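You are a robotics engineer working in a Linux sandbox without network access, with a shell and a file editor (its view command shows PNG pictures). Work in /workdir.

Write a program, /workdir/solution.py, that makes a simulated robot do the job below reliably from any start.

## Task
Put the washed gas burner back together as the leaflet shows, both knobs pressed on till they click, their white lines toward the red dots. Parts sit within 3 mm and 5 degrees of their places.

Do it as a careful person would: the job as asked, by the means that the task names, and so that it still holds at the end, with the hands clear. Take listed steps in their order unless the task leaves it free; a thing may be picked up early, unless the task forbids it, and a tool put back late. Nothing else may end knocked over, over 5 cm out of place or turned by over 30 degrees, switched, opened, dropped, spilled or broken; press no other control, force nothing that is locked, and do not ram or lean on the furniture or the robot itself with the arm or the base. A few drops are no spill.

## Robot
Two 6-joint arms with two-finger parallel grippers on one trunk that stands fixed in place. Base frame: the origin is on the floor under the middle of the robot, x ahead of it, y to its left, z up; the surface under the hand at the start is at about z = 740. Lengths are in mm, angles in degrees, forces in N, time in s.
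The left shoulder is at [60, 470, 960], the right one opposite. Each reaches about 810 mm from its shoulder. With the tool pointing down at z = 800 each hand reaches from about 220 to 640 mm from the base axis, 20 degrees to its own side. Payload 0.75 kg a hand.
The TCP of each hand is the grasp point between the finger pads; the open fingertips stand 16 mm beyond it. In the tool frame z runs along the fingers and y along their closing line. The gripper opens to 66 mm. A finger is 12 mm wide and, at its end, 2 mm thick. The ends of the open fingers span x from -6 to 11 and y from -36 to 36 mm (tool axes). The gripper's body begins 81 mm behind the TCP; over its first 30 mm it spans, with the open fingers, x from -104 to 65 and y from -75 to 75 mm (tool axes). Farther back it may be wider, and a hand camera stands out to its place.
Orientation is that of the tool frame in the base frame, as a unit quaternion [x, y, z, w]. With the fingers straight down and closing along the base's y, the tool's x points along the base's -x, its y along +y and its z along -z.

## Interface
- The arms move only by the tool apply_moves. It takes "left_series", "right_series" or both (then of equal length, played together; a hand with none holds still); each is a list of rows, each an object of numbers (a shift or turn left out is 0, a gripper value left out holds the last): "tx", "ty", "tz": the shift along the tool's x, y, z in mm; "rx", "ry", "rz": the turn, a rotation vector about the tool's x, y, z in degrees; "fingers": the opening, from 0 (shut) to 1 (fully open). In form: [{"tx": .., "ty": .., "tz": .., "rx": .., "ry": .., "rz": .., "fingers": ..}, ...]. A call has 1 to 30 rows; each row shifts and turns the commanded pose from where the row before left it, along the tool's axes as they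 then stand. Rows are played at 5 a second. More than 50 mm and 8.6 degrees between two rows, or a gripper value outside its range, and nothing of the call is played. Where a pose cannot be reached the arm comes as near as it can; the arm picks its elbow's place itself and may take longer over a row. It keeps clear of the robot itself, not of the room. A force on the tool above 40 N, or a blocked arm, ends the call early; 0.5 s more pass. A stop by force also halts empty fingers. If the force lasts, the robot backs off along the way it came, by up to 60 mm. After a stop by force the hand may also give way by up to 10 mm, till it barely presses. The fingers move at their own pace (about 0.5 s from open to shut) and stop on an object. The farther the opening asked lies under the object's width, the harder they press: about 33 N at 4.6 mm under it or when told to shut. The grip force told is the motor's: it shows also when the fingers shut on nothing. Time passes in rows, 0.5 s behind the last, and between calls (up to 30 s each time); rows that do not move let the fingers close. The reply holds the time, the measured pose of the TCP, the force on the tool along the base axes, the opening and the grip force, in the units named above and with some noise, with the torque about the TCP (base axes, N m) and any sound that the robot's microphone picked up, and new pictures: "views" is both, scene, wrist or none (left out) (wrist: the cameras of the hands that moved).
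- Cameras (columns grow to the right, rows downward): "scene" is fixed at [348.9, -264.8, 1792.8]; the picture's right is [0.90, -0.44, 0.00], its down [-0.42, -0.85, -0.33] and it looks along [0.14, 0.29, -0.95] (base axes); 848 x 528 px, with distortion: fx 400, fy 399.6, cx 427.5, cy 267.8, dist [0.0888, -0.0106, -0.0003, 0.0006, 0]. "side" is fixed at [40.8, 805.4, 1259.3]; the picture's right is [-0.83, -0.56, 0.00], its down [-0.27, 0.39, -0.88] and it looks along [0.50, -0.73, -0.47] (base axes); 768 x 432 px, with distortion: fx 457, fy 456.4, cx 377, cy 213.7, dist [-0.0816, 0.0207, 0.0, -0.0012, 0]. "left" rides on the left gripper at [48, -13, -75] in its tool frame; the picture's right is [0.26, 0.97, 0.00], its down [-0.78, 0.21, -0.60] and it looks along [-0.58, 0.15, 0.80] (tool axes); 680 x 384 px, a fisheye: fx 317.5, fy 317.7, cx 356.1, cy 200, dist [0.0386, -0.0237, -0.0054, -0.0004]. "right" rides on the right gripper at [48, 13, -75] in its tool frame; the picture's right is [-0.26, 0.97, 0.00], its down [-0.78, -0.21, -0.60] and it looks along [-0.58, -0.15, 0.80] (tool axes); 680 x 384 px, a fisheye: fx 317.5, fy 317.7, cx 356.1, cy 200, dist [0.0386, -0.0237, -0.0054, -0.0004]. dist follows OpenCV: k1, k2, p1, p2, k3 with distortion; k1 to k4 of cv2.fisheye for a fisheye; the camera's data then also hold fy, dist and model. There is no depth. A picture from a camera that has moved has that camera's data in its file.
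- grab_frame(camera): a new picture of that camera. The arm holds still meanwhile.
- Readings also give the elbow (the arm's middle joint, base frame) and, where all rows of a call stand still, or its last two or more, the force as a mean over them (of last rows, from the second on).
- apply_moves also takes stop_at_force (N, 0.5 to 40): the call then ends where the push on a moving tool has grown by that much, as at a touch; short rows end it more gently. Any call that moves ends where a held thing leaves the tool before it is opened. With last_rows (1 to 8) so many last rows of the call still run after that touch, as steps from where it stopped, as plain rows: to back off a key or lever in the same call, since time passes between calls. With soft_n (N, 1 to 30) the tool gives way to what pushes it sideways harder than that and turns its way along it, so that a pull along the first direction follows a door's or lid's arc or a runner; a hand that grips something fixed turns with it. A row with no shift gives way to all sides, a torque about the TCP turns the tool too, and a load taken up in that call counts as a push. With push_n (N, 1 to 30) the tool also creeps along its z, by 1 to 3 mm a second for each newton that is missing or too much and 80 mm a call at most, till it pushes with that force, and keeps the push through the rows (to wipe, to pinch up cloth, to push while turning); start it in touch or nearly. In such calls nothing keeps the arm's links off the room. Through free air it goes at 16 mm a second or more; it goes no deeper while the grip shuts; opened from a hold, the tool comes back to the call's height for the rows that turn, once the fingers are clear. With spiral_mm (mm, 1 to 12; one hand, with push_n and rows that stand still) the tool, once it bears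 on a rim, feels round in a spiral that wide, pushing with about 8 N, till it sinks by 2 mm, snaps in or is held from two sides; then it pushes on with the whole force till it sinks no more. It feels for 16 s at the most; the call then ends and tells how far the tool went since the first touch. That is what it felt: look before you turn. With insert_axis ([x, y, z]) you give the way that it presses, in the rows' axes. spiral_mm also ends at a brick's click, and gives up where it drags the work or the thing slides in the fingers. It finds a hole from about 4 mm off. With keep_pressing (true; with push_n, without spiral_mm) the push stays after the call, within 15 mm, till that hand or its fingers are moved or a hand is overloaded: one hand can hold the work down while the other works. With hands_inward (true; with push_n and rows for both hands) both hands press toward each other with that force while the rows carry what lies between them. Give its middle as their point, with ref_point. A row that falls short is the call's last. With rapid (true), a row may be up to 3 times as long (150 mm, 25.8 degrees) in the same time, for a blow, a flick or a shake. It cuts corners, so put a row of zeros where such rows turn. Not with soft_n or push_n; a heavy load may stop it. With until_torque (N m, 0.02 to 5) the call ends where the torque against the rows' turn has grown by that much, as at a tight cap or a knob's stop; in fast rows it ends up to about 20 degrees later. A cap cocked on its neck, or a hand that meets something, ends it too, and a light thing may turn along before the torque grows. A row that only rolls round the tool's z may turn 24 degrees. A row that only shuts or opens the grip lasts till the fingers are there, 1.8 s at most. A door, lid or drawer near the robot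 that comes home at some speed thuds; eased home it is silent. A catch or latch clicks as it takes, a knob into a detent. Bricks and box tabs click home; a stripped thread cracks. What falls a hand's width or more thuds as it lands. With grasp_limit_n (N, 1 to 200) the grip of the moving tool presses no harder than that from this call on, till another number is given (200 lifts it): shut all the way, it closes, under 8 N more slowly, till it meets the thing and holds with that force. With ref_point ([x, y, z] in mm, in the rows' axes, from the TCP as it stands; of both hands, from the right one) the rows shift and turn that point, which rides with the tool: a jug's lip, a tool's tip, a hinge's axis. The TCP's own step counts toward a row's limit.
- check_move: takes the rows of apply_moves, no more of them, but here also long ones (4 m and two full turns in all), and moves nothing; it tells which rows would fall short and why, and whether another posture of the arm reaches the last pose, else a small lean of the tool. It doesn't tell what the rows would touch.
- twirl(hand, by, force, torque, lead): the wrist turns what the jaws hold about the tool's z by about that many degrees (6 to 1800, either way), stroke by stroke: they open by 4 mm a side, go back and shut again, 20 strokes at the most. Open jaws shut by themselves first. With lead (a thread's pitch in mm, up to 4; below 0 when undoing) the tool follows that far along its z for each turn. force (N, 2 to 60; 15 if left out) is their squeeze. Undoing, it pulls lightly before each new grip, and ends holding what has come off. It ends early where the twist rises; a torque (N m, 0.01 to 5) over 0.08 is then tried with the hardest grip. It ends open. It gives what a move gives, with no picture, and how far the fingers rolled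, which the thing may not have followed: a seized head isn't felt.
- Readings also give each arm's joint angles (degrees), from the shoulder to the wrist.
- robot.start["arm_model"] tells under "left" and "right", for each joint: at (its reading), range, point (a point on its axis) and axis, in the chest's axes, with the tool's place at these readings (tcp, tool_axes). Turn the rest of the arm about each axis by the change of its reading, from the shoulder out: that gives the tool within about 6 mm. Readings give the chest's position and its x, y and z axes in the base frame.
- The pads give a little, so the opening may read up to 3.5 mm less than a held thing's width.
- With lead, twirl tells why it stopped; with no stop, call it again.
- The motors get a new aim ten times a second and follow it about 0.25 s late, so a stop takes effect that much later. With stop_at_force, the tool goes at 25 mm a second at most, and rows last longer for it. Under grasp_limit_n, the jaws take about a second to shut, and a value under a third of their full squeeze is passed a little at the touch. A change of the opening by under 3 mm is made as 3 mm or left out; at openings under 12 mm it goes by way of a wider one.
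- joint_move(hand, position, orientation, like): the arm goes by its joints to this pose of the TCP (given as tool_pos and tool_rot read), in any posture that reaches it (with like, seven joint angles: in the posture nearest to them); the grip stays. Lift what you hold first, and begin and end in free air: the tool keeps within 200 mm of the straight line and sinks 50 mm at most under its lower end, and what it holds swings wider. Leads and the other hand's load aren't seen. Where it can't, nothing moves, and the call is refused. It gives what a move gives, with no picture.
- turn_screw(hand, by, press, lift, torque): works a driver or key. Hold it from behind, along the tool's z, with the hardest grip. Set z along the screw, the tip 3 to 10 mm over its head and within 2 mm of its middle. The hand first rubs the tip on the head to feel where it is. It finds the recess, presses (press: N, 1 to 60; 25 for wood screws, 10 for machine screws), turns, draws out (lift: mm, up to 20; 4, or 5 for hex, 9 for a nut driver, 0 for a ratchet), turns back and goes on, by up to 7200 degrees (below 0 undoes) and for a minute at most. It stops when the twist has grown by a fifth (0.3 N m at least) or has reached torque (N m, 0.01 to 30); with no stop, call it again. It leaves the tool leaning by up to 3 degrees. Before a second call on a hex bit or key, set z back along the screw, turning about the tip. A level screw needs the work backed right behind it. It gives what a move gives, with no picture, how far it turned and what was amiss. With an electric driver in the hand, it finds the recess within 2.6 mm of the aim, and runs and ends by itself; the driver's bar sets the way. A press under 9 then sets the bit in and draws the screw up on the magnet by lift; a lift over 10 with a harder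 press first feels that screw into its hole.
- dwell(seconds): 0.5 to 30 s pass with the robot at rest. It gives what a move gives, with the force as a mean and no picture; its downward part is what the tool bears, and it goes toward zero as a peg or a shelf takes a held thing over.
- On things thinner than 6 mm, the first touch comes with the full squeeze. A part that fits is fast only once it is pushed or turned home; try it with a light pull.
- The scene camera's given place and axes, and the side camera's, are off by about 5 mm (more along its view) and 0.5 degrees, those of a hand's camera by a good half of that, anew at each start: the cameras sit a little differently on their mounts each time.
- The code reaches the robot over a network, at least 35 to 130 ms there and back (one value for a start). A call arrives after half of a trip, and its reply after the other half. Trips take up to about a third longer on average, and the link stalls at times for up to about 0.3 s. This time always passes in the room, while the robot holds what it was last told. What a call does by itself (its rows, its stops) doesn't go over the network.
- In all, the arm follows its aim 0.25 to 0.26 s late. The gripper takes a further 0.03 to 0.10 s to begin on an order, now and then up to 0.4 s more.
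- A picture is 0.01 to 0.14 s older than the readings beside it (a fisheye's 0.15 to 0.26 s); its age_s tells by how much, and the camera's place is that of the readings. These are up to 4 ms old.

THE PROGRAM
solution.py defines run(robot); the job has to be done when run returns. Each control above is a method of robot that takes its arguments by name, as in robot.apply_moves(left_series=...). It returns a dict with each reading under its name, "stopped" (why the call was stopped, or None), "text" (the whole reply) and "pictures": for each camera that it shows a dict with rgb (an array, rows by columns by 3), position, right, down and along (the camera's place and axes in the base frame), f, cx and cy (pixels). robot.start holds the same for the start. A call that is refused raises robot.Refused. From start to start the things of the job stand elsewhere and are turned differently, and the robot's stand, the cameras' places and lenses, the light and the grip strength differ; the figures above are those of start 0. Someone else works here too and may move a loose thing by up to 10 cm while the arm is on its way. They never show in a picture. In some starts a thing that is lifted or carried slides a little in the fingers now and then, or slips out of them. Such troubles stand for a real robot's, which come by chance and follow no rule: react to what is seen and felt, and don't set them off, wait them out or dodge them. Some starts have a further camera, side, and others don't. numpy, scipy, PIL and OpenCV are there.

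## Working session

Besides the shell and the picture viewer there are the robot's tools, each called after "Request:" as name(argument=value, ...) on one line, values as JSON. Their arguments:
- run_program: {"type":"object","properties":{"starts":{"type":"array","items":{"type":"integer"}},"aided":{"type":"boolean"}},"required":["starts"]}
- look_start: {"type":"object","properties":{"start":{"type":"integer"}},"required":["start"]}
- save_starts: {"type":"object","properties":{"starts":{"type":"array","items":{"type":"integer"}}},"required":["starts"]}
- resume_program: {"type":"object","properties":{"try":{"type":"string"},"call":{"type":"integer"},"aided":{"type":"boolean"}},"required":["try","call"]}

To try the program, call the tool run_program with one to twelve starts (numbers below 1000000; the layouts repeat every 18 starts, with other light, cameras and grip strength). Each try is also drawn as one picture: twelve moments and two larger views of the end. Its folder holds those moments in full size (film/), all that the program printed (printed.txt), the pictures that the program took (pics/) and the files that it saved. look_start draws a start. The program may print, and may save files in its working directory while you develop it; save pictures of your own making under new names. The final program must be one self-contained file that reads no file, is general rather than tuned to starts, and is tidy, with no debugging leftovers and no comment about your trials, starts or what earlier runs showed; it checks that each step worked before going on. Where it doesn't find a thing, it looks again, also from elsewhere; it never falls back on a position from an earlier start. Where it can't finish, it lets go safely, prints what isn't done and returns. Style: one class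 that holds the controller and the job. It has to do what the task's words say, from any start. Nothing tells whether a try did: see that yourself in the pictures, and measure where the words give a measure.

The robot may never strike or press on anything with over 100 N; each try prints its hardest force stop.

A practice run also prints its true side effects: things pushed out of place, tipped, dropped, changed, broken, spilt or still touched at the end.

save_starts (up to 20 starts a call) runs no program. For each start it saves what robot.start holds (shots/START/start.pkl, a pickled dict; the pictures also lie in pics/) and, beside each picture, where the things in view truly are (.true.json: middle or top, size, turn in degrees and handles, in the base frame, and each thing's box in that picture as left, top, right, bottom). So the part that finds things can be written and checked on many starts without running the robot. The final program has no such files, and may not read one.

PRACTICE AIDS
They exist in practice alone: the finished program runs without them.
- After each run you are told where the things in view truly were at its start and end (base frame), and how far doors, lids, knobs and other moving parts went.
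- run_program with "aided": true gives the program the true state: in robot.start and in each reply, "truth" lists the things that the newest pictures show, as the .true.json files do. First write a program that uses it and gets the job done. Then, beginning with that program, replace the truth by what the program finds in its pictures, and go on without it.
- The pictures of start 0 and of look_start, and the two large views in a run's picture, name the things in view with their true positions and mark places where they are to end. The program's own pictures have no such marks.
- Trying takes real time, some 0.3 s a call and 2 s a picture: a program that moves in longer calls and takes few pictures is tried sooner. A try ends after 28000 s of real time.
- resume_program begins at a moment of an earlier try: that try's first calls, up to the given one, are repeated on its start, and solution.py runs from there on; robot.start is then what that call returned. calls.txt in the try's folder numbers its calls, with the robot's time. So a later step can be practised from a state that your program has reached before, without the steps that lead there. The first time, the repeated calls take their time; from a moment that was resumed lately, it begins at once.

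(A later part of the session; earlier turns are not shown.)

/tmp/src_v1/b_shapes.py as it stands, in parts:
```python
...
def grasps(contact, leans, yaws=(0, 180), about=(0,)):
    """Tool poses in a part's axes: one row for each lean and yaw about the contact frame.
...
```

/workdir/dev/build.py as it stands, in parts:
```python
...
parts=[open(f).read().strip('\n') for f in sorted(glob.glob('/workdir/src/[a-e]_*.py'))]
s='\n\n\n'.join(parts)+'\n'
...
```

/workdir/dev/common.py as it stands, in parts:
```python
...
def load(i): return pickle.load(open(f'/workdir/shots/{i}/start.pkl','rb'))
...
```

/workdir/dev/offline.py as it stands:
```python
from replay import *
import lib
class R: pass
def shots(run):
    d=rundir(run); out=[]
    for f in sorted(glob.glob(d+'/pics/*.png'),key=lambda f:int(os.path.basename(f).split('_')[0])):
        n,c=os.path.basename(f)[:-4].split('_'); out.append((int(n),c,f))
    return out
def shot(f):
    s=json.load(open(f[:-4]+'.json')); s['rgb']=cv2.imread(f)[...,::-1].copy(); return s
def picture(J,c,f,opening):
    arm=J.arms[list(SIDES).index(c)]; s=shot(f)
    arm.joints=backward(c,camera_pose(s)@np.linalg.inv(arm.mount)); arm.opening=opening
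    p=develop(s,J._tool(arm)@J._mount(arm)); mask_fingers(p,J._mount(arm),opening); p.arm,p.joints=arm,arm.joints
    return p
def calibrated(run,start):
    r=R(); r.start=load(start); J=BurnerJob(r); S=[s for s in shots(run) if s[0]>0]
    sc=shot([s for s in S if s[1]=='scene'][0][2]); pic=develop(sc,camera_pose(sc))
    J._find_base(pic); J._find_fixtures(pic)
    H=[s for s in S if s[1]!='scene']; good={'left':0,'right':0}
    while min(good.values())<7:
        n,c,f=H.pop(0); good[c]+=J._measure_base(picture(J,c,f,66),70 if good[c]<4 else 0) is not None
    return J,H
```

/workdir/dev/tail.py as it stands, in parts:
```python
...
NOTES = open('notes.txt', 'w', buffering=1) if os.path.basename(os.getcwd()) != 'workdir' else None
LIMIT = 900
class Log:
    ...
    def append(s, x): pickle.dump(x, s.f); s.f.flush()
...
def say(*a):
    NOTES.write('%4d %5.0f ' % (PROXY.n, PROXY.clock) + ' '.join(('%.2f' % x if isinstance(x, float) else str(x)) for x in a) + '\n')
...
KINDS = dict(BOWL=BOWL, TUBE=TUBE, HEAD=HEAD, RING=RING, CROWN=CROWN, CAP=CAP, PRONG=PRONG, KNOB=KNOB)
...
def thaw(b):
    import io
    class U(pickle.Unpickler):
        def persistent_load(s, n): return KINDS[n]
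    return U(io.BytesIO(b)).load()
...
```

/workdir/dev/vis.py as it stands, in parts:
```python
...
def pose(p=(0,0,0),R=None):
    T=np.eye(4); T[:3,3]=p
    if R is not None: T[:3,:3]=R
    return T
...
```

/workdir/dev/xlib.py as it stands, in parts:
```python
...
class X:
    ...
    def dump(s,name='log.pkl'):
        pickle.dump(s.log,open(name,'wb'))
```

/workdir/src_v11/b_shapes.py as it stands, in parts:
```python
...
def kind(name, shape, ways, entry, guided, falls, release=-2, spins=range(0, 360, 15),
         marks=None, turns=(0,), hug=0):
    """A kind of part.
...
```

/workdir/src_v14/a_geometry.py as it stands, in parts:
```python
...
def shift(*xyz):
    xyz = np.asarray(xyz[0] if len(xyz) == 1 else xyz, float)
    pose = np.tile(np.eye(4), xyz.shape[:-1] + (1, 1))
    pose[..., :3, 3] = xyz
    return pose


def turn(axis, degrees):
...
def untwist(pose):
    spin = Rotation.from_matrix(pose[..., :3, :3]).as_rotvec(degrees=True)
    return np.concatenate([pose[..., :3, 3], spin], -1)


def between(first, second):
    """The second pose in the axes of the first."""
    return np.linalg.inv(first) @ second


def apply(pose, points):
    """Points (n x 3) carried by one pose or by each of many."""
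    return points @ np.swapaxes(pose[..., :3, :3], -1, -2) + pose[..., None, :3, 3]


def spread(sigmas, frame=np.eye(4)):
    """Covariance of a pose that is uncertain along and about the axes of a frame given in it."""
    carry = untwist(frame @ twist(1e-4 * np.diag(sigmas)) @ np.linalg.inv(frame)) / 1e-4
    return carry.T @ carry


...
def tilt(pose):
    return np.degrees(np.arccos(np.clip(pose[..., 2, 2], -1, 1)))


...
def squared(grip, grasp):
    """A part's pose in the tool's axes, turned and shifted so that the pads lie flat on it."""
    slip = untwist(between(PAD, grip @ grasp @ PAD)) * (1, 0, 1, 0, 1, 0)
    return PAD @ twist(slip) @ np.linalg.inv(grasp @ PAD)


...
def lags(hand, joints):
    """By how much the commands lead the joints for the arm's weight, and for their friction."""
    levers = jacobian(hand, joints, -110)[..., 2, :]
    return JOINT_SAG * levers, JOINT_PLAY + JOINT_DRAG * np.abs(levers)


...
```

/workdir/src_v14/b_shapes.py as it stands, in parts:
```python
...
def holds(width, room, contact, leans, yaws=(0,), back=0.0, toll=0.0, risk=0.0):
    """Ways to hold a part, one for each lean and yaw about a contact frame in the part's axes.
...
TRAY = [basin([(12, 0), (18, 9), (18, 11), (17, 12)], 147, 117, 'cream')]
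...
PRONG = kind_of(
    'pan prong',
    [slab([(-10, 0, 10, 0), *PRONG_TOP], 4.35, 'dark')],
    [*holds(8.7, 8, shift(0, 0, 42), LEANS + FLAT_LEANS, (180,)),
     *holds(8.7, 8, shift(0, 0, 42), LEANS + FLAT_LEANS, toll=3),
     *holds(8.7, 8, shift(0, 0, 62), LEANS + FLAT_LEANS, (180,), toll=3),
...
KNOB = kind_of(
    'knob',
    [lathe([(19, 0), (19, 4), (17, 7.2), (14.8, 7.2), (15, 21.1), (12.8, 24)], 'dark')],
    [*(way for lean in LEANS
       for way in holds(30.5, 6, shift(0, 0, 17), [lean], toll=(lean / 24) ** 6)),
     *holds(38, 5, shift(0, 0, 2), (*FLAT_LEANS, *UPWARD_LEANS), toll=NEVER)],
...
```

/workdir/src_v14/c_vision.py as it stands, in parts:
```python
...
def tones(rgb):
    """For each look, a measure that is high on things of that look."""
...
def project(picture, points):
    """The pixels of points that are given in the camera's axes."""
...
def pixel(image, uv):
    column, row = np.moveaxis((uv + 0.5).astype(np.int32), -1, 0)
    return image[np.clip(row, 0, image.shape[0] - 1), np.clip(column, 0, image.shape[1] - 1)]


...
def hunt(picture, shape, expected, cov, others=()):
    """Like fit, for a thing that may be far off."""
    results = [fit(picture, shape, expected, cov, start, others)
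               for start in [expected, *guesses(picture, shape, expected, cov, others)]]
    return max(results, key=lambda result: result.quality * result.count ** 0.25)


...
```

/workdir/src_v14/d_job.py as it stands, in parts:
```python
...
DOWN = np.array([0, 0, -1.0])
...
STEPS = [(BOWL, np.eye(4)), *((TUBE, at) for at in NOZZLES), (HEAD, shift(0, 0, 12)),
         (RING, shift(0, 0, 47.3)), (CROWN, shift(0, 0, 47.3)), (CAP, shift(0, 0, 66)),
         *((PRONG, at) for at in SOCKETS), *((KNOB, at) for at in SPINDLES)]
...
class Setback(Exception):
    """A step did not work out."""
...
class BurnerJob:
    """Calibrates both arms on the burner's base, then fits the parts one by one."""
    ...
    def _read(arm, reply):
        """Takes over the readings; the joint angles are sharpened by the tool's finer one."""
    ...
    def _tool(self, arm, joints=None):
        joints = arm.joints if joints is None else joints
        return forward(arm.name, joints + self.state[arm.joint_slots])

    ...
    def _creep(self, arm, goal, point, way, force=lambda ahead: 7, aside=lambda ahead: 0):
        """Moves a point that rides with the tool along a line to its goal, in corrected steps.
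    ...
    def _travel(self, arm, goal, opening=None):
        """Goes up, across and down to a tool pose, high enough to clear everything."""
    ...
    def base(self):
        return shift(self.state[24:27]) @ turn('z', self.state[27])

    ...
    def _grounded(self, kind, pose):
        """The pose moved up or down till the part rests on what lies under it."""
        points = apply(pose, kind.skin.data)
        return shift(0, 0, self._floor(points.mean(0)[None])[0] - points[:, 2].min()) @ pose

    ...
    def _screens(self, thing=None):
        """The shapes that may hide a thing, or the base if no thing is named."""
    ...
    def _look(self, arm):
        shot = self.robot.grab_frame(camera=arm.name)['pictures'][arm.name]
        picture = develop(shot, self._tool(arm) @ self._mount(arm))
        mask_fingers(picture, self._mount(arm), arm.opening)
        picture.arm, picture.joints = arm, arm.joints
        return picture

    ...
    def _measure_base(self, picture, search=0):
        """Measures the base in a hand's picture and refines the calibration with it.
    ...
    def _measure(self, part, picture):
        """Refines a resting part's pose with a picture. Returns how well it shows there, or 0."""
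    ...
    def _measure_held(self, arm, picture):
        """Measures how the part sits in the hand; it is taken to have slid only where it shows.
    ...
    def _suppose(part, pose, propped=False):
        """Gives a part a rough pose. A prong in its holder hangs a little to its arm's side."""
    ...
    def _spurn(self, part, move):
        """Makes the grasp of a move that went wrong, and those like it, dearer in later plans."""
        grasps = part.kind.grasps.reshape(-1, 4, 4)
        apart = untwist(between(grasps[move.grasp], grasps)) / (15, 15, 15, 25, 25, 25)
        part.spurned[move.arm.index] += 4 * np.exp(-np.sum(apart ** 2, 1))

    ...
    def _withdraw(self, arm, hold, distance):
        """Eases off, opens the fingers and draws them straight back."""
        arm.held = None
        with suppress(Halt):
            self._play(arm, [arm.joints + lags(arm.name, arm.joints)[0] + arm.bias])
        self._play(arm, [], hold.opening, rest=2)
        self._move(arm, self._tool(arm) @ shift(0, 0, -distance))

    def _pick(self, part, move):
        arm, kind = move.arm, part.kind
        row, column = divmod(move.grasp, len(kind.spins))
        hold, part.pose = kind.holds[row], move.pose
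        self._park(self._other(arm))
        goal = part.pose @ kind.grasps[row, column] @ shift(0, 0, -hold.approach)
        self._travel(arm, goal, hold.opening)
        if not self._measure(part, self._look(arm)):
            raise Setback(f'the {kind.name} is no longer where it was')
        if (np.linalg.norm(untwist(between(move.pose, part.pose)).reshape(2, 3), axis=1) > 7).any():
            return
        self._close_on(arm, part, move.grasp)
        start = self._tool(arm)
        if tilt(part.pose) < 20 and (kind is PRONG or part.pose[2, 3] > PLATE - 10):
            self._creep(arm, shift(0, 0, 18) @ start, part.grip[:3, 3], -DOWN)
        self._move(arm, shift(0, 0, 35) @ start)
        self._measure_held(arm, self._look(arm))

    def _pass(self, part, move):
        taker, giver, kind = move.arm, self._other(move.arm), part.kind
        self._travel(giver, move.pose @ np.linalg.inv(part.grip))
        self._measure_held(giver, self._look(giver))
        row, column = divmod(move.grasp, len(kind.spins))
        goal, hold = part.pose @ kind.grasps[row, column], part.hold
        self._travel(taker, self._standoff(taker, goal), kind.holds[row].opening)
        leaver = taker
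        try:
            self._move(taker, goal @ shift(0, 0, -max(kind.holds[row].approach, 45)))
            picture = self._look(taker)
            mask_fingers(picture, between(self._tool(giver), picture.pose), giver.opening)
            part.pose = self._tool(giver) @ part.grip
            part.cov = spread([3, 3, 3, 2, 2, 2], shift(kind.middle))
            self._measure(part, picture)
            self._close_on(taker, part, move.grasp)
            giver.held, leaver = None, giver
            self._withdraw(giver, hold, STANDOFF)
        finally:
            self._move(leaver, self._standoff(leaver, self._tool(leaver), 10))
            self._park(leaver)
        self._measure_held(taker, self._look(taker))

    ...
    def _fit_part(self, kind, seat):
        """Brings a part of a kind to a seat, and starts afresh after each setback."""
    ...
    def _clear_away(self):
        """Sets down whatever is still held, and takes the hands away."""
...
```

```bash
cd /workdir/dev && export OMP_NUM_THREADS=1 && (timeout 200 python t_tray.py 040_start2033 040_start2034 040_start2019 040_start2020 040_start2021 040_start2022 040_start2024 040_start2026 040_start2027 > ta.log 2>&1 & timeout 200 python t_tray.py 036_start2010 036_start2011 036_start2012 036_start2013 036_start2014 036_start2017 036_start2018 036_start2025 > tb.log 2>&1; wait); cat ta.log tb.log | grep -v '^ t' | cut -c5- | head -80; cat > t_tray2.py <<'E'
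from offline import *
import sys
for f in sys.argv[1:]:
  for d in pickle.load(open(f,'rb')):
    a,b,tray,S=d['a'],d['b'],d['tray'],d['screens']
    pre=hunt(a,TRAY,tray,spread([3,3,1,.3,.3,1]),S)
    stay=hunt(b,TRAY,tray,spread([3,3,1,.3,.3,1]),S)
    hang=d['pose']@between(d['stood'],tray)
    at=between(tray,d['stood'])
    up=hunt(b,TRAY,hang,spread([2,2,2,4,4,2],shift(at[:3,3])),S)
    z=(up.pose@at)[2,3]-d['stood'][2,3]
    # foot
    P=np.array([(x,0,z_) for x in (-5,0,5) for z_ in (4,8,12)],float); Q=P+(0,0,20)
    uv,uq=(project(b,apply(between(b.pose,d['pose']),X)) for X in (P,Q))
    vis=(pixel(b.free,uv)>0).mean(); tone=b.tones['dark']
    print(d['run'][-4:],d['n'],'pre %.2f %d stay %.2f %d up %.2f %d z %.0f tilt %.1f | foot %.1f %.2f'%(pre.quality,pre.count,stay.quality,stay.count,up.quality,up.count,z,tilt(up.pose),vis,np.median(pixel(tone,uv))-np.median(pixel(tone,uq))),flush=True)
E
(python t_tray2.py tray_2023.pkl tray_2010.pkl > tc.log 2>&1 & python t_tray2.py tray_2033.pkl > td.log 2>&1; wait); cat tc.log td.log
```

```text
start2033 463 0 200 0.83 [ 3.6 -2.4 30.8 -0.7 -0.3  1. ]
start2033 528 3 4 0.87 [ 2.5 -3.7 32.9 -1.  -2.4  0.7]
start2033 572 1 124 1.00 [ 1.8  1.1 34.8 -0.  -0.6 -0.3]
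start2033 683 2 85 0.77 [ 2.6  0.2 34.9  0.  -0.4  0.9]
start2034 432 0 185 0.59 [ 3.4  0.  31.2 -0.3 -0.1  1.4]
start2034 493 1 7 0.80 [ 2.2 -1.4 31.3 -0.1 -0.6  0.4]
start2034 519 3 63 0.77 [-6.3 -2.1  9.9 -3.3  0.8  3.1]
start2034 619 2 48 0.72 [ 2.8 -0.3 32.3 -0.2 -0.1  0.4]
start2019 445 0 185 0.59 [ 3.5  0.2 31.9 -0.9 -0.2  0. ]
start2019 472 1 85 0.68 [ 4.7 -0.7 28.5 -1.  -2.7  0.8]
start2019 574 3 125 0.87 [ 1.4 -1.9 33.4  0.1  0.4  0.1]
start2019 713 2 46 0.72 [ 2.8  0.3 35.  -0.5 -0.7  0. ]
start2020 453 0 185 0.42 [ 1.9 -2.2 29.7 -1.  -0.2 -1.5]
start2020 515 1 7 0.76 [ 3.2 -2.5 29.4 -0.5 -1.3 -0.1]
start2020 567 3 47 0.79 [ 4.2  0.2 34.8  0.1 -2.2 -0. ]
start2020 707 2 61 0.81 [ 2.9 -1.7 40.5 -2.6 -0.6  0.4]
start2021 465 0 200 0.87 [ 1.1 -1.4 30.1 -0.7  0.2  0.8]
start2021 528 1 5 0.93 [ 1.6  0.8 32.6  0.7  1.  -0.1]
start2021 599 3 46 0.80 [ 0.2 -3.3 30.2 -0.9  1.5  0.2]
start2021 763 2 47 0.89 [ 2.1 -2.1 29.2 -0.1  0.4 -0.2]
start2022 415 0 200 0.81 [ 2.7  0.7 32.8 -0.2 -0.4  0.4]
start2022 490 1 4 0.87 [ 1.2 -0.4 34.   0.3  0.7 -1.2]
start2022 535 3 125 0.84 [ 1.1 -0.9 35.8  0.4  0.1 -0.7]
start2022 649 2 85 0.85 [ 3.9 -1.3 25.6 -0.2 -1.8  0.3]
start2024 422 0 154 0.56 [ 2.2  1.2 32.1  0.  -0.4  0.8]
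start2024 449 1 85 0.76 [ 6.1 -0.7  1.4 -0.3 -3.1  2.2]
start2024 538 3 46 0.79 [ 1.6 -2.6 31.1 -0.3  0.9 -0. ]
start2024 681 2 46 0.76 [ 1.3 -1.2 33.2 -1.   0.   0.6]
start2026 441 0 185 0.59 [ 1.2  0.3 32.8 -1.3  0.3  0.2]
start2026 560 3 4 0.83 [ 5.6 -1.8 34.8 -1.  -4.4 -0.2]
start2026 605 1 122 0.98 [ 2.1 -1.9 34.8 -0.5 -0.4  0.2]
start2026 682 2 85 0.82 [ 6.2 -1.4 32.5 -0.4 -2.6  0.1]
start2027 430 0 156 0.55 [ 4.  -6.  18.  -2.4 -0.7 -0. ]
start2027 490 1 8 0.76 [ 0.6  0.2 31.8 -0.7  0.8 -1. ]
start2027 540 3 61 0.92 [ 1.9  2.7 24.6  2.4 -0.6  0.4]
start2027 626 2 168 0.90 [ 1.1 -3.2 22.8 -2.9  0.8  0.8]
start2010 428 0 154 0.52 [ 1.5 -0.4 31.9 -0.4 -0.3  1. ]
start2010 489 3 6 0.77 [ 1.8 -1.2 30.8 -0.3  1.7  0.1]
start2010 532 1 124 0.96 [ 2.6 -2.  34.8 -1.3 -0.5 -0.5]
start2010 614 2 61 0.85 [ 1.7  0.7 33.7 -0.3 -0.3  0.6]
start2011 433 0 168 0.87 [ 1.  -0.3 33.2 -0.3  0.1  0.5]
start2011 497 1 4 0.86 [ 2.6 -1.8 32.8 -0.3  0.5 -0.3]
start2011 546 3 103 1.00 [-4.2  0.1 31.5  0.5  3.1  0.1]
start2011 671 2 85 0.83 [ 6.9 -0.9 36.  -0.2 -2.8  0. ]
start2012 451 0 185 0.54 [ 2.  -0.  31.8 -0.3  0.2  0.3]
start2012 540 3 7 0.74 [ 1.8 -1.4 30.8 -0.7 -0.4  0.4]
start2012 619 1 124 0.99 [ 2.4 -0.2 33.7 -0.3  0.6  0.2]
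start2012 759 2 61 0.97 [-2.8 -1.4 30.8  0.5  2.3 -0.1]
start2013 443 0 154 0.49 [ 0.9 -1.3 34.5 -1.1 -0.2 -0.2]
start2013 487 1 85 0.00 [ 10.  -17.9  26.9   1.4  -2.4  -8.3]
start2013 572 3 46 0.76 [ 0.2 -0.  30.2 -0.8  1.4  0.6]
start2013 713 2 6 0.86 [ 5.1 -5.1 35.6 -0.3 -3.1  0.5]
start2014 439 0 154 0.53 [ 2.9  1.5 31.9 -0.9 -0.1 -0.1]
start2014 465 1 85 0.72 [-0.5 -0.6  2.5  0.3  1.5  2.4]
start2014 544 3 122 0.99 [ 2.7 -2.2 33.2 -0.4 -0.6 -0.4]
start2014 636 2 46 0.88 [ 3.5 -1.7 30.7 -1.4 -1.   0.1]
start2017 429 0 185 0.51 [ 2.3  2.3 31.7 -1.3  0.2  2.6]
start2017 491 3 6 0.73 [ 1.  -2.8 35.  -0.9  0.   0.5]
start2017 537 1 123 0.98 [ 1.9 -3.2 31.  -0.9 -0.1 -0.1]
start2017 616 2 87 0.61 [ 3.1 -0.3 33.4 -0.5 -0.5  0.5]
start2018 439 0 200 0.86 [ 0.1 -0.3 32.1 -0.3  0.3  1.2]
start2018 503 1 5 0.87 [ 3.7 -3.4 33.6 -1.1 -1.8 -0.3]
start2018 564 2 335 0.92 [ 1.5  0.  32.9  0.2  0.8  0.2]
start2018 651 3 200 0.92 [ 1.8  0.5 31.2 -1.   0.4  0.7]
start2025 419 0 168 0.86 [ 2.8 -0.4 33.5 -0.5 -0.4  0.7]
start2025 483 2 4 0.91 [ 4.  -1.2 33.9 -0.1 -1.6 -0. ]
start2025 529 1 124 0.99 [ 2.  -0.6 33.  -0.4 -0.8  0.1]
start2025 675 3 2 0.98 [ 5.  -3.5 29.9 -0.7 -1.  -0.1]
2023 471 pre 0.67 193 stay 0.65 170 up 0.43 181 z 27 tilt 14.7 | foot 1.0 -0.15
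2023 570 pre 0.87 94 stay 0.94 94 up 0.21 107 z 31 tilt 8.3 | foot 1.0 -0.03
2023 615 pre 1.00 123 stay 1.00 128 up 0.74 106 z 31 tilt 11.9 | foot 0.0 -0.01
2023 768 pre 0.99 146 stay 0.52 157 up 1.00 146 z 22 tilt 4.9 | foot 1.0 0.05
2010 428 pre 0.47 245 stay 0.68 199 up 0.31 140 z 32 tilt 13.4 | foot 1.0 -0.05
2010 489 pre 0.98 89 stay 0.97 93 up 0.24 99 z 30 tilt 5.7 | foot 1.0 -0.03
2010 532 pre 1.00 128 stay 1.00 130 up 0.84 92 z 34 tilt 13.3 | foot 0.7 -0.00
2010 614 pre 0.99 165 stay 0.96 187 up 0.78 196 z 31 tilt 12.9 | foot 0.0 -0.21
2011 433 pre 0.83 72 stay 0.99 77 up 0.47 30 z 32 tilt 11.2 | foot 1.0 -0.12
2011 497 pre 0.98 112 stay 0.98 92 up 0.78 68 z 31 tilt 13.1 | foot 1.0 0.00
2011 546 pre 0.88 101 stay 0.94 93 up 0.95 97 z 31 tilt 9.3 | foot 0.0 -0.24
2011 671 pre 0.99 145 stay 0.87 114 up 0.40 119 z 34 tilt 14.0 | foot 1.0 -0.01
2012 451 pre 0.54 240 stay 0.66 195 up 0.41 196 z 26 tilt 13.1 | foot 1.0 -0.19
2012 540 pre 0.93 120 stay 0.85 108 up 0.22 120 z 30 tilt 8.3 | foot 1.0 -0.05
2012 619 pre 1.00 147 stay 1.00 146 up 0.29 133 z 32 tilt 9.6 | foot 1.0 -0.01
2012 759 pre 0.93 174 stay 0.96 198 up 0.52 181 z 30 tilt 8.9 | foot 0.0 0.01
2013 443 pre 0.51 242 stay 0.68 192 up 0.44 194 z 30 tilt 15.7 | foot 1.0 -0.09
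2013 487 pre 0.89 129 stay 0.83 121 up 0.47 107 z 25 tilt 4.7 | foot 1.0 -0.01
2013 572 pre 0.96 91 stay 0.94 103 up 0.30 108 z 30 tilt 8.4 | foot 1.0 0.00
2013 713 pre 1.00 132 stay 0.99 135 up 0.52 152 z 33 tilt 15.3 | foot 1.0 0.00
2014 439 pre 0.42 264 stay 0.66 196 up 0.21 144 z 32 tilt 12.5 | foot 1.0 -0.10
2014 465 pre 0.91 148 stay 0.86 132 up 0.86 130 z 1 tilt 0.4 | foot 1.0 0.00
2014 544 pre 1.00 107 stay 0.98 89 up 0.43 90 z 33 tilt 8.6 | foot 1.0 -0.02
2014 636 pre 0.99 124 stay 0.99 132 up 0.55 140 z 28 tilt 13.4 | foot 1.0 -0.04
2017 429 pre 0.52 258 stay 0.64 197 up 0.19 190 z 33 tilt 13.9 | foot 1.0 -0.06
2017 491 pre 0.90 105 stay 0.94 111 up 0.27 118 z 34 tilt 9.7 | foot 1.0 -0.03
2017 537 pre 1.00 152 stay 1.00 161 up 0.32 146 z 25 tilt 7.5 | foot 1.0 -0.02
2017 616 pre 1.00 155 stay 1.00 152 up 0.65 164 z 31 tilt 14.7 | foot 1.0 -0.00
2018 439 pre 0.85 80 stay 1.00 110 up 0.91 35 z 30 tilt 13.8 | foot 1.0 -0.04
2018 503 pre 0.99 112 stay 0.98 112 up 0.84 75 z 32 tilt 13.2 | foot 1.0 -0.01
2018 564 pre 0.73 132 stay 0.98 130 up 0.36 148 z 31 tilt 9.8 | foot 1.0 -0.20
2018 651 pre 0.77 171 stay 0.99 90 up 0.24 176 z 29 tilt 15.0 | foot 1.0 -0.10
2025 419 pre 0.85 80 stay 1.00 102 up 1.00 29 z 31 tilt 13.0 | foot 1.0 -0.11
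2025 483 pre 0.98 105 stay 1.00 98 up 0.30 107 z 32 tilt 11.5 | foot 0.8 -0.07
2025 529 pre 0.99 99 stay 0.99 88 up 0.36 151 z 32 tilt 11.6 | foot 1.0 0.02
2025 675 pre 1.00 128 stay 1.00 80 up 0.52 84 z 27 tilt 12.2 | foot 0.0 -0.20
2033 463 pre 0.86 93 stay 0.99 114 up 0.97 36 z 29 tilt 11.6 | foot 1.0 -0.11
2033 528 pre 1.00 125 stay 1.00 91 up 0.28 94 z 33 tilt 8.8 | foot 0.8 -0.02
2033 572 pre 0.99 140 stay 1.00 135 up 0.26 129 z 33 tilt 9.5 | foot 1.0 -0.02
2033 683 pre 0.99 150 stay 0.88 131 up 0.44 138 z 33 tilt 15.3 | foot 1.0 -0.00
2034 432 pre 0.55 226 stay 0.68 193 up 0.41 190 z 28 tilt 14.1 | foot 1.0 -0.08
2034 493 pre 0.90 113 stay 0.97 87 up 0.71 70 z 29 tilt 13.7 | foot 1.0 -0.03
2034 519 pre 0.87 124 stay 0.88 103 up 0.78 127 z 10 tilt 5.1 | foot 1.0 0.01
2034 619 pre 1.00 150 stay 1.00 155 up 0.45 251 z 29 tilt 14.4 | foot 1.0 -0.04
2019 445 pre 0.54 211 stay 0.69 190 up 0.24 135 z 32 tilt 12.3 | foot 1.0 -0.13
2019 472 pre 0.89 122 stay 0.79 115 up 0.69 87 z 29 tilt 12.3 | foot 1.0 -0.01
2019 574 pre 0.98 102 stay 0.99 94 up 0.36 95 z 33 tilt 9.3 | foot 0.0 -0.03
2019 713 pre 0.98 126 stay 1.00 129 up 0.54 141 z 33 tilt 15.4 | foot 1.0 -0.00
2020 453 pre 0.48 222 stay 0.60 197 up 0.42 187 z 31 tilt 16.0 | foot 1.0 -0.12
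2020 515 pre 0.97 105 stay 0.95 85 up 0.82 76 z 25 tilt 11.1 | foot 1.0 -0.01
2020 567 pre 0.90 86 stay 0.90 90 up 0.38 126 z 33 tilt 11.9 | foot 1.0 -0.00
2020 707 pre 0.98 172 stay 0.99 192 up 0.48 179 z 40 tilt 8.8 | foot 1.0 0.17
2021 465 pre 0.86 70 stay 0.99 94 up 1.00 30 z 28 tilt 12.5 | foot 1.0 -0.13
2021 528 pre 0.97 113 stay 0.97 104 up 0.91 64 z 30 tilt 14.0 | foot 1.0 -0.03
2021 599 pre 1.00 110 stay 1.00 98 up 0.28 102 z 29 tilt 7.9 | foot 1.0 -0.01
2021 763 pre 1.00 141 stay 1.00 142 up 0.52 170 z 27 tilt 13.1 | foot 1.0 -0.01
2022 415 pre 0.84 67 stay 1.00 90 up 0.53 34 z 31 tilt 11.2 | foot 1.0 -0.11
2022 490 pre 0.99 118 stay 0.98 97 up 0.83 69 z 32 tilt 14.0 | foot 1.0 -0.02
2022 535 pre 0.93 96 stay 0.85 91 up 0.27 92 z 35 tilt 10.0 | foot 0.0 -0.06
2022 649 pre 1.00 146 stay 0.91 115 up 0.90 115 z 22 tilt 9.5 | foot 1.0 -0.02
2024 422 pre 0.51 257 stay 0.71 202 up 0.43 200 z 27 tilt 13.8 | foot 1.0 -0.07
2024 449 pre 0.92 152 stay 0.84 126 up 0.84 128 z 1 tilt 0.3 | foot 1.0 -0.01
2024 538 pre 0.98 104 stay 0.99 99 up 0.27 103 z 30 tilt 7.9 | foot 1.0 -0.03
2024 681 pre 0.99 128 stay 1.00 132 up 0.53 144 z 30 tilt 15.7 | foot 1.0 -0.03
2026 441 pre 0.59 239 stay 0.75 194 up 0.44 196 z 29 tilt 14.1 | foot 1.0 -0.10
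2026 560 pre 0.99 113 stay 0.99 75 up 0.17 80 z 35 tilt 7.6 | foot 1.0 -0.02
2026 605 pre 1.00 152 stay 1.00 164 up 0.60 91 z 33 tilt 13.5 | foot 1.0 -0.03
2026 682 pre 1.00 147 stay 0.90 121 up 0.44 127 z 31 tilt 12.9 | foot 1.0 -0.02
2027 430 pre 0.66 192 stay 0.58 166 up 0.43 179 z 16 tilt 6.7 | foot 1.0 0.03
2027 490 pre 0.72 147 stay 0.76 132 up 0.61 95 z 29 tilt 13.9 | foot 1.0 -0.06
2027 540 pre 0.98 174 stay 0.97 178 up 0.79 177 z 23 tilt 5.0 | foot 0.0 -0.30
2027 626 pre 0.94 163 stay 1.00 207 up 0.87 222 z 20 tilt 5.1 | foot 1.0 -0.12
```

```bash
cd /workdir && python - <<'E'
p='src/d_job.py'; s=open(p).read()
old=s[s.index("        self._travel(arm, goal, hold.opening)\n        if not self._measure(part, self._look(arm)):"):s.index("    def _pass(self, part, move):")]
print(old)
new=old.replace("        if not self._measure(part, self._look(arm)):","        before = self._look(arm)\n        if not self._measure(part, before):")
new=new.replace("        start = self._tool(arm)\n","        start, stood = self._tool(arm), part.pose\n")
new=new.replace("        self._measure_held(arm, self._look(arm))\n","""        after = self._look(arm)
        self._measure_held(arm, after)
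        if kind is PRONG and tilt(stood) < 20 and self._lifts_tray(part, stood, before, after):
            self._set_back(arm, stood)
            raise Setback(f'the {kind.name} is jammed in its holder')
""")
new+='''    def _lifts_tray(self, part, stood, before, after):
        """Whether a tray that lay flat before a prong was drawn up now hangs on that prong."""
        tray, screens = self.trays[part.tray], self._screens(TRAY)
        lay, lies = (hunt(picture, TRAY, tray, spread([3, 3, 1, 0.3, 0.3, 1]), screens)
                     for picture in (before, after))
        sway = spread([2, 2, 2, 4, 4, 2], shift(between(tray, stood)[:3, 3]))
        hangs = hunt(after, TRAY, part.pose @ between(stood, tray), sway, screens)
        say('tray', lay.quality, lies.quality, hangs.quality, hangs.count)  #D
        return hangs.count > 50 and min(lay.quality, hangs.quality) > lies.quality + 0.22

    def _set_back(self, arm, stood):
        """Lowers a part that was just lifted to where it stood, and lets it go."""
        part = arm.held
        goal = shift((stood - part.pose)[:3, 3]) @ self._tool(arm)
        self._creep(arm, goal, part.grip[:3, 3], DOWN)
        self._withdraw(arm, part.hold, part.hold.approach)
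        self._suppose(part, stood)

'''
open(p,'w').write(s.replace(old,new))
E
sed -i 's/^LIMIT = 900/LIMIT = 3500/' dev/tail.py; python dev/build.py dev; cat dev/build.py | head -40; sed -n 1,40p dev/resume.py; grep -n "def _confirm" -A28 src/d_job.py | grep -v '#D$'; sed -n '/^def _adopt\|    def _adopt/,/^$/p' src/d_job.py | head -30
```

```text
        self._travel(arm, goal, hold.opening)
        if not self._measure(part, self._look(arm)):
            raise Setback(f'the {kind.name} is no longer where it was')
        if (np.linalg.norm(untwist(between(move.pose, part.pose)).reshape(2, 3), axis=1) > 7).any():
            return
        self._close_on(arm, part, move.grasp)
        start = self._tool(arm)
        if tilt(part.pose) < 20 and (kind is PRONG or part.pose[2, 3] > PLATE - 10):
            self._creep(arm, shift(0, 0, 18) @ start, part.grip[:3, 3], -DOWN)
        self._move(arm, shift(0, 0, 35) @ start)
        self._measure_held(arm, self._look(arm))


dev 2074 lines
import sys,glob,re
mode=sys.argv[1] if len(sys.argv)>1 else 'dev'
parts=[open(f).read().strip('\n') for f in sorted(glob.glob('/workdir/src/[a-e]_*.py'))]
s='\n\n\n'.join(parts)+'\n'
if mode=='final':
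    s=''.join(l for l in s.splitlines(True) if not l.rstrip().endswith('#D'))
else:
    s+='\n\n'+open('/workdir/dev/tail.py').read()
    for a in sys.argv[2:]:
        s+='\n'+(open(a).read() if a.endswith('.py') else a)+'\n'
open('/workdir/solution.py','w').write(s)
compile(s,'solution.py','exec'); print(mode,len(s.splitlines()),'lines')
import sys,pickle,glob,base64,zlib,subprocess
run,name=sys.argv[1],sys.argv[2]
d=sorted(glob.glob(f'/workdir/runs/{run}*'))[-1]
C=pickle.load(open(d+'/check.pkl','rb')); key=int(name) if name.isdigit() else name
n,b=C[key]
body=sys.argv[3] if len(sys.argv)>3 else f'job._assemble(); job._clear_away()'
if body.endswith('.py'): body=open(body).read().replace('\n','\n    ')
code=f'''
def main(robot):
    import base64, zlib
    job = BurnerJob.__new__(BurnerJob)
    job.__dict__.update(thaw(zlib.decompress(base64.b64decode({base64.b64encode(zlib.compress(b))!r}))))
    job.robot = robot; robot.n = {n}
    {body}
'''
open('/tmp/res.py','w').write(code)
subprocess.run(['python','/workdir/dev/build.py','dev','/tmp/res.py'])
print('resume try',d.split('/')[-1],'call',n)
567:    def _confirm(self, part, seat, picture=None):
568-        """Whether a part that was let go sits; where a picture leaves doubt, it looks again."""
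569-        views = (self._look_at(part, self.base @ seat, sight) for sight in SLANTS)
570-        for picture in filter(None, chain([picture], views)):
571-            if self._measure_placed(part, seat, picture) and self._sits(part, seat):
572-                part.seat = seat
573-                return True
574-        return False
575-
576-    # ------------------------------------------------------------------------------------ finding
577-
578-    def _find_base(self, picture):
579-        stances = shift(0, 0, PLATE) @ turn('z', np.arange(-20, 21, 5))
580-        merit, pose = best_place(picture, BASE, stances, (500, 0), (220, 280), 4)
582-        if merit < 0.36:
583-            raise Setback('the base is not in sight')
584-        cov = spread([5, 5, 0.01, 0.01, 0.01, 4])
585-        pose = fit(picture, BASE, pose, cov, reaches=(3, 2, 1.5)).pose
586-        self.state[24:] = *pose[:3, 3], heading(pose)
587-        self.prior = self.state.copy(), np.linalg.inv(self.cov)
588-
589-    def _find_fixtures(self, picture):
590-        """Finds the trays and the leaflet. If that does not show, the hands keep near the base."""
591-        x, y = self.state[24:26]
592-        stances = shift(0, 0, TABLE) @ turn('z', np.arange(-15, 16, 3))
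593-        self.trays = []
594-        for side in (1, -1):
595-            _, pose = best_place(picture, TRAY, stances, (x - 20, y + side * 310), (130, 120), 5)
    def _adopt(self, part, result, picture):
        """Takes over a fit. A round part keeps its spin, unless it is a knob and shows its line."""
        spin = 0 if part.kind is PRONG else -heading(between(part.pose, result.pose))
        part.pose, part.cov = result.pose @ turn('z', spin), result.cov
        if part.kind is KNOB:
            spin = read_line(picture, part.pose, self._screens(part))
            part.pose, part.line_seen = part.pose @ turn('z', spin or 0), spin is not None
```

```bash
cd /workdir/dev && cat > t_res.py <<'E'
from offline import *
import base64,zlib,subprocess,io
lib.say=lambda *a:None
run='040_start2023'
J,H=calibrated(run,2023)
D=pickle.load(open('tray_2023.pkl','rb')); d=D[-1]
F={n:(c,f) for n,c,f in shots(run)}
# refine with later base views
for n in (532,591,728,730):
    c,f=F[n]; J._measure_base(picture(J,c,f,66 if n==730 else 25))
J.parts=[]
def add(kind,pose,seat,tray=1):
    p=Record(kind=kind,tray=tray,seat=seat,known=True,dropped=False,touched=seat is not None,inspected=True,clicked=False,line_seen=True,jarred=False,spurned=np.zeros((2,kind.grasps.size//16)))
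    J._suppose(p,pose); p.pose=pose; p.home=pose; J.parts.append(p); return p
k=0
for kind,seat in STEPS[:-3]:
    p=add(kind,J.base@seat,seat)
    if kind is PRONG: p.home=D[k]['stood']; k+=1
for xy in ((342,476),(414,478)): add(KNOB,J._grounded(KNOB,shift(*xy,0)),None,0)
J.trays[0]=shift(459,405,J.trays[0][2,3])@turn('z',2)
J.trays[1]=d['tray']
c,f=F[736]; w=picture(J,c,f,66); r=hunt(w,TRAY,J.trays[1],spread([10,10,.3,.1,.1,1.5]),J._screens(TRAY)); print(r.quality,r.count,(r.pose-J.trays[1])[:3,3]); J.trays[1]=r.pose
part=add(PRONG,d['stood'],None); J._measure(part,w)
hold=PRONG.holds[d['g']]
a=picture(J,'right',F[738][1],hold.opening); print(J._measure(part,a)); stood=part.pose; part.home=stood
b=picture(J,'right',F[768][1],hold.width-1); arm=J.arms[1]
part.grip=squared(between(J._tool(arm),shift(3,-2,24)@stood),PRONG.grasps.reshape(-1,4,4)[d['g']]); part.grasp,part.hold,part.touched,arm.held=d['g'],hold,True,part
J._measure_held(arm,b); lib.say=print
print('jam',J._lifts_tray(part,stood,a,b),np.round(untwist(between(stood,part.pose)),1),J.base[:3,3])
J.stood=stood
S={k:v for k,v in vars(J).items() if k!='robot'}
class P(pickle.Pickler):
    def persistent_id(s,o):
        for n,k in KINDS.items():
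            if o is k: return n
f=io.BytesIO(); P(f).dump(S); blob=base64.b64encode(zlib.compress(f.getvalue())); print(len(blob))
open('/tmp/res.py','w').write(f'''
def main(robot):
    import base64, zlib
    job = BurnerJob.__new__(BurnerJob)
    job.__dict__.update(thaw(zlib.decompress(base64.b64decode({blob!r}))))
    job.robot = robot
    for arm in job.arms:
        job._read(arm, robot.start); arm.command = arm.joints + lags(arm.name, arm.joints)[0]; arm.adrift = False
    job.arms[0].adrift = True
    arm = job.arms[1]; part = arm.held
    part.pose = job._tool(arm) @ part.grip
    move = Record(arm=arm, grasp=part.grasp)
    job._set_back(arm, job.stood)
    job._spurn(part, move)
    arm.adrift = True
    job._fit_part(*STEPS[-3])
    job._clear_away()
    print('done')
''')
E
python t_res.py && cd .. && python dev/build.py dev /tmp/res.py && sed -n '714,717p' runs/040_start2023/calls.txt
```

```text
0.9207317073170732 164 [-1.34  2.56  0.07]
0.8207990599294946
tray 0.9863013698630136 0.1564625850340136 1.0 145
jam True [ 6.8 -3.3 30.9 -0.7 -2.9  0.7] [493.62 112.13 810.47]
22252
dev 2094 lines
714 1041.0 s apply_moves
715 1042.4 s apply_moves
716 1042.4 s grab_frame
717 1045.5 s apply_moves
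```

Request:
resume_program(try="040_start2023", call=716)

```text
start 2023: the program ran to its end; ended at 1246 s after 143 calls; force stops 0; side effects: none; picture: runs/043_start2023/film.png
truly, at the start (base frame, mm): boiling ring middle [475.0, 107.0, 791.0], turned -84.0 degrees; drip bowl middle [520.0, 377.0, 752.0], turned -88.0 degrees; mixer tube middle [467.0, 493.0, 755.0], turned 89.0 degrees; mixer tube middle [538.0, 488.0, 755.0], turned -120.0 degrees; burner head middle [348.0, 370.0, 770.0], turned 125.0 degrees; flame ring middle [423.0, -97.0, 750.0], turned 180.0 degrees; burner crown middle [481.0, -241.0, 757.0], turned -79.0 degrees; burner cap middle [359.0, -232.0, 752.0], turned 20.0 degrees; pan prong middle [526.0, -120.0, 790.0], turned -91.0 degrees; pan prong middle [586.0, -122.0, 790.0], turned -91.0 degrees; pan prong middle [523.0, -220.0, 790.0], turned -91.0 degrees; pan prong middle [583.0, -222.0, 790.0], turned -91.0 degrees; gas knob middle [342.0, 476.0, 756.0], turned -88.0 degrees; gas knob middle [414.0, 478.0, 756.0], turned -88.0 degrees; cream prong tray middle [469.0, -179.0, 751.0], turned -91.0 degrees; cream bowl tray middle [459.0, 405.0, 746.0], turned -88.0 degrees
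truly, at the end (base frame, mm): boiling ring middle [475.0, 107.0, 791.0], turned -84.0 degrees; drip bowl middle [494.0, 108.0, 819.0], turned -86.0 degrees; mixer tube middle [492.0, 123.0, 841.0], turned -16.0 degrees; mixer tube middle [495.0, 93.0, 841.0], turned -141.0 degrees; burner head middle [494.0, 108.0, 848.0], turned 79.0 degrees; flame ring middle [495.0, 108.0, 864.0], turned -132.0 degrees; burner crown middle [494.0, 109.0, 870.0], turned 16.0 degrees; burner cap middle [494.0, 109.0, 884.0], turned 154.0 degrees; pan prong middle [550.0, 63.0, 855.0], turned -39.0 degrees; pan prong middle [436.0, 155.0, 856.0], turned 141.0 degrees; pan prong middle [540.0, 166.0, 856.0], turned 51.0 degrees; pan prong middle [448.0, 52.0, 855.0], turned -129.0 degrees; gas knob middle [342.0, 476.0, 756.0], turned -88.0 degrees; gas knob middle [414.0, 478.0, 756.0], turned -88.0 degrees; cream bowl tray middle [459.0, 405.0, 746.0], turned -88.0 degrees; new cartridge middle [585.0, -660.0, 764.0], turned -90.0 degrees
done
```

```bash
cd /workdir; grep -v "^ *[0-9]* *[0-9]* *fit " runs/043_start2023/notes.txt | cut -c1-170 | head -50
```

```text
   1  1043    creep [-2.43 -4.98 31.72] stalled 3.56 push -5.70
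   2  1044    creep [ 0.59 -3.47 35.74] stalled 12.58 push -3.30
   3  1045    creep [ 1.71 -2.69 36.54] stalled 16.78 push -4.10
   6  1049    move right 5 miss [ 2.71 -0.82 20.8 ] dq [-0.27 -2.08  0.34  0.51 -0.43  0.27] mid [0. 0. 0. 0. 0. 0.]
   7  1053    move right 15 miss [ 1.07  2.88 18.59] dq [ 0.21 -1.68 -0.43 -0.12  0.38  0.88] mid [ 0.11  0.24 -0.13  0.    0.17  0.  ]
   9  1054 tray 0.89 152 [-1.04 -2.9 ]
   9  1054 measure pan prong 1.00 105 [ 587.42 -146.95  744.55] -94.24 2.57 [ 1.07 -0.88 -0.62]
   9  1054 sits -65.44 [-332.63  144.47  -65.92] 2.57 124.23
   9  1054 MOVE pan prong _pick right 14.20 88 35.00 q [ 31.92  28.66  83.69   4.61  43.7  -10.4 ]
  10  1069    move right 14 miss [-0.91  0.15 -1.31] dq [ 0.11  0.09 -0.03 -0.29  0.13  0.12] mid [ 0.11  0.24 -0.13  0.    0.17  0.  ]
  11  1069 measure pan prong 0.73 120 [ 590.14 -148.08  744.95] -94.00 3.78 [ 2.72 -1.13  0.4 ]
  12  1070    move right 3 miss [-0.98 -0.51 -1.36] dq [-0.03  0.02  0.21  0.05  0.08 -0.13] mid [ 0.06  0.2  -0.12  0.12  0.12 -0.05]
  13  1071    creep [ -0.26 -12.57  17.57] stalled 0.00 push 0.40
  14  1072    creep [  1.29 -11.81  15.54] stalled 0.00 push 1.00
  15  1073    creep [-0.01 -8.72 13.49] stalled 0.00 push 2.10
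  16  1074    creep [-0.39 -6.99 10.34] stalled 0.00 push 1.20
  17  1074    creep [-0.44 -6.02  8.36] stalled 0.00 push 1.30
  18  1075    creep [-0.62 -3.69  5.74] stalled 0.00 push 1.50
  19  1076    creep [-0.   -2.12  2.81] stalled 0.00 push 1.50
  20  1076    creep [ 0.07 -1.04  0.69] stalled 0.00 push 1.50
  21  1077    creep [ 0.84  0.56 -1.01] stalled 0.00 push 1.00
  22  1079 closed 9.00 8.70
  23  1079    creep [ -0.48  -0.28 -17.88] stalled 2.82 push -6.10
  24  1080    creep [ -0.84  -0.97 -16.55] stalled 3.83 push -5.80
  25  1081    creep [ -0.03  -0.58 -14.07] stalled 3.11 push -7.70
  26  1082    creep [ -0.04  -0.84 -13.87] stalled 5.80 push -7.50
  27  1083    creep [  0.12  -1.17 -11.05] stalled 4.58 push -9.20
  28  1083    creep [ 0.24 -1.33 -8.34] stalled 3.51 push -8.60
  29  1084    creep [ 0.17 -1.48 -7.07] stalled 4.61 push -9.00
  30  1085    creep [ 1.3  -0.55 -3.6 ] stalled 2.40 push -9.50
  31  1086    creep [ 0.34 -0.85 -3.28] stalled 4.92 push -9.50
  32  1086    creep [ 0.24  0.01 -0.57] stalled 3.86 push -10.50
  33  1088    move right 3 miss [ -4.78  -2.43 -24.09] dq [ 0.08  2.04  0.21 -0.5   0.18 -0.92] mid [ 0.06  0.2  -0.21  0.1   0.09  0.  ]
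  34  1088 held 0.41 0.87 150 [-3.25 -0.19 -3.93  1.05  1.01 -0.4 ] opening 8.70
  34  1088 tray 0.99 0.56 1.00 147
  35  1090    creep [-5.25 -5.66  6.76] stalled 0.00 push -2.70
  36  1091    creep [-2.51 -3.45  6.64] stalled 2.82 push -1.00
  37  1092    creep [ 0.07 -1.68  6.51] stalled 5.62 push 2.00
  38  1092    creep [ 0.74 -1.32  6.41] stalled 8.48 push 3.50
  39  1093    creep [ 1.93 -0.31  5.98] stalled 10.83 push 5.10
  40  1094    creep [2.33 0.23 5.74] stalled 13.47 push 7.50
  43  1098    move right 4 miss [-0.46  0.61 -0.61] dq [ 0.12 -0.25  0.58 -0.11 -0.49 -0.04] mid [ 0.06  0.2  -0.29  0.1   0.02  0.  ]
  43  1098 SETBACK the pan prong is jammed in its holder
  44  1102    move right 15 miss [0.98 0.91 0.44] dq [-0.06  0.22 -0.45  0.34  0.26 -0.58] mid [ 0.02  0.3  -0.52  0.1   0.21  0.02]
  45  1102 tray 0.98 157 [ 5.74 12.09]
  45  1102 measure pan prong 0.92 103 [ 589.19 -144.19  745.58] -98.05 4.38 [-0.96  3.9   0.63]
  45  1102 sits -64.08 [-332.29  141.21  -64.9 ] 4.38 120.42
  45  1102 MOVE pan prong _pick right 14.19 61 35.00 q [ 30.93  29.57  81.89   5.41  44.4  -12.1 ]
  47  1111    move right 36 miss [-0.75  1.11 -0.59] dq [ 0.14  0.06 -0.03 -0.07  0.01  0.09] mid [ 0.04  0.21 -0.34 -0.04  0.11  0.25]
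  48  1111 measure pan prong 0.99 108 [ 591.25 -142.68  745.42] -93.55 3.00 [ 2.06  1.51 -0.15]
```

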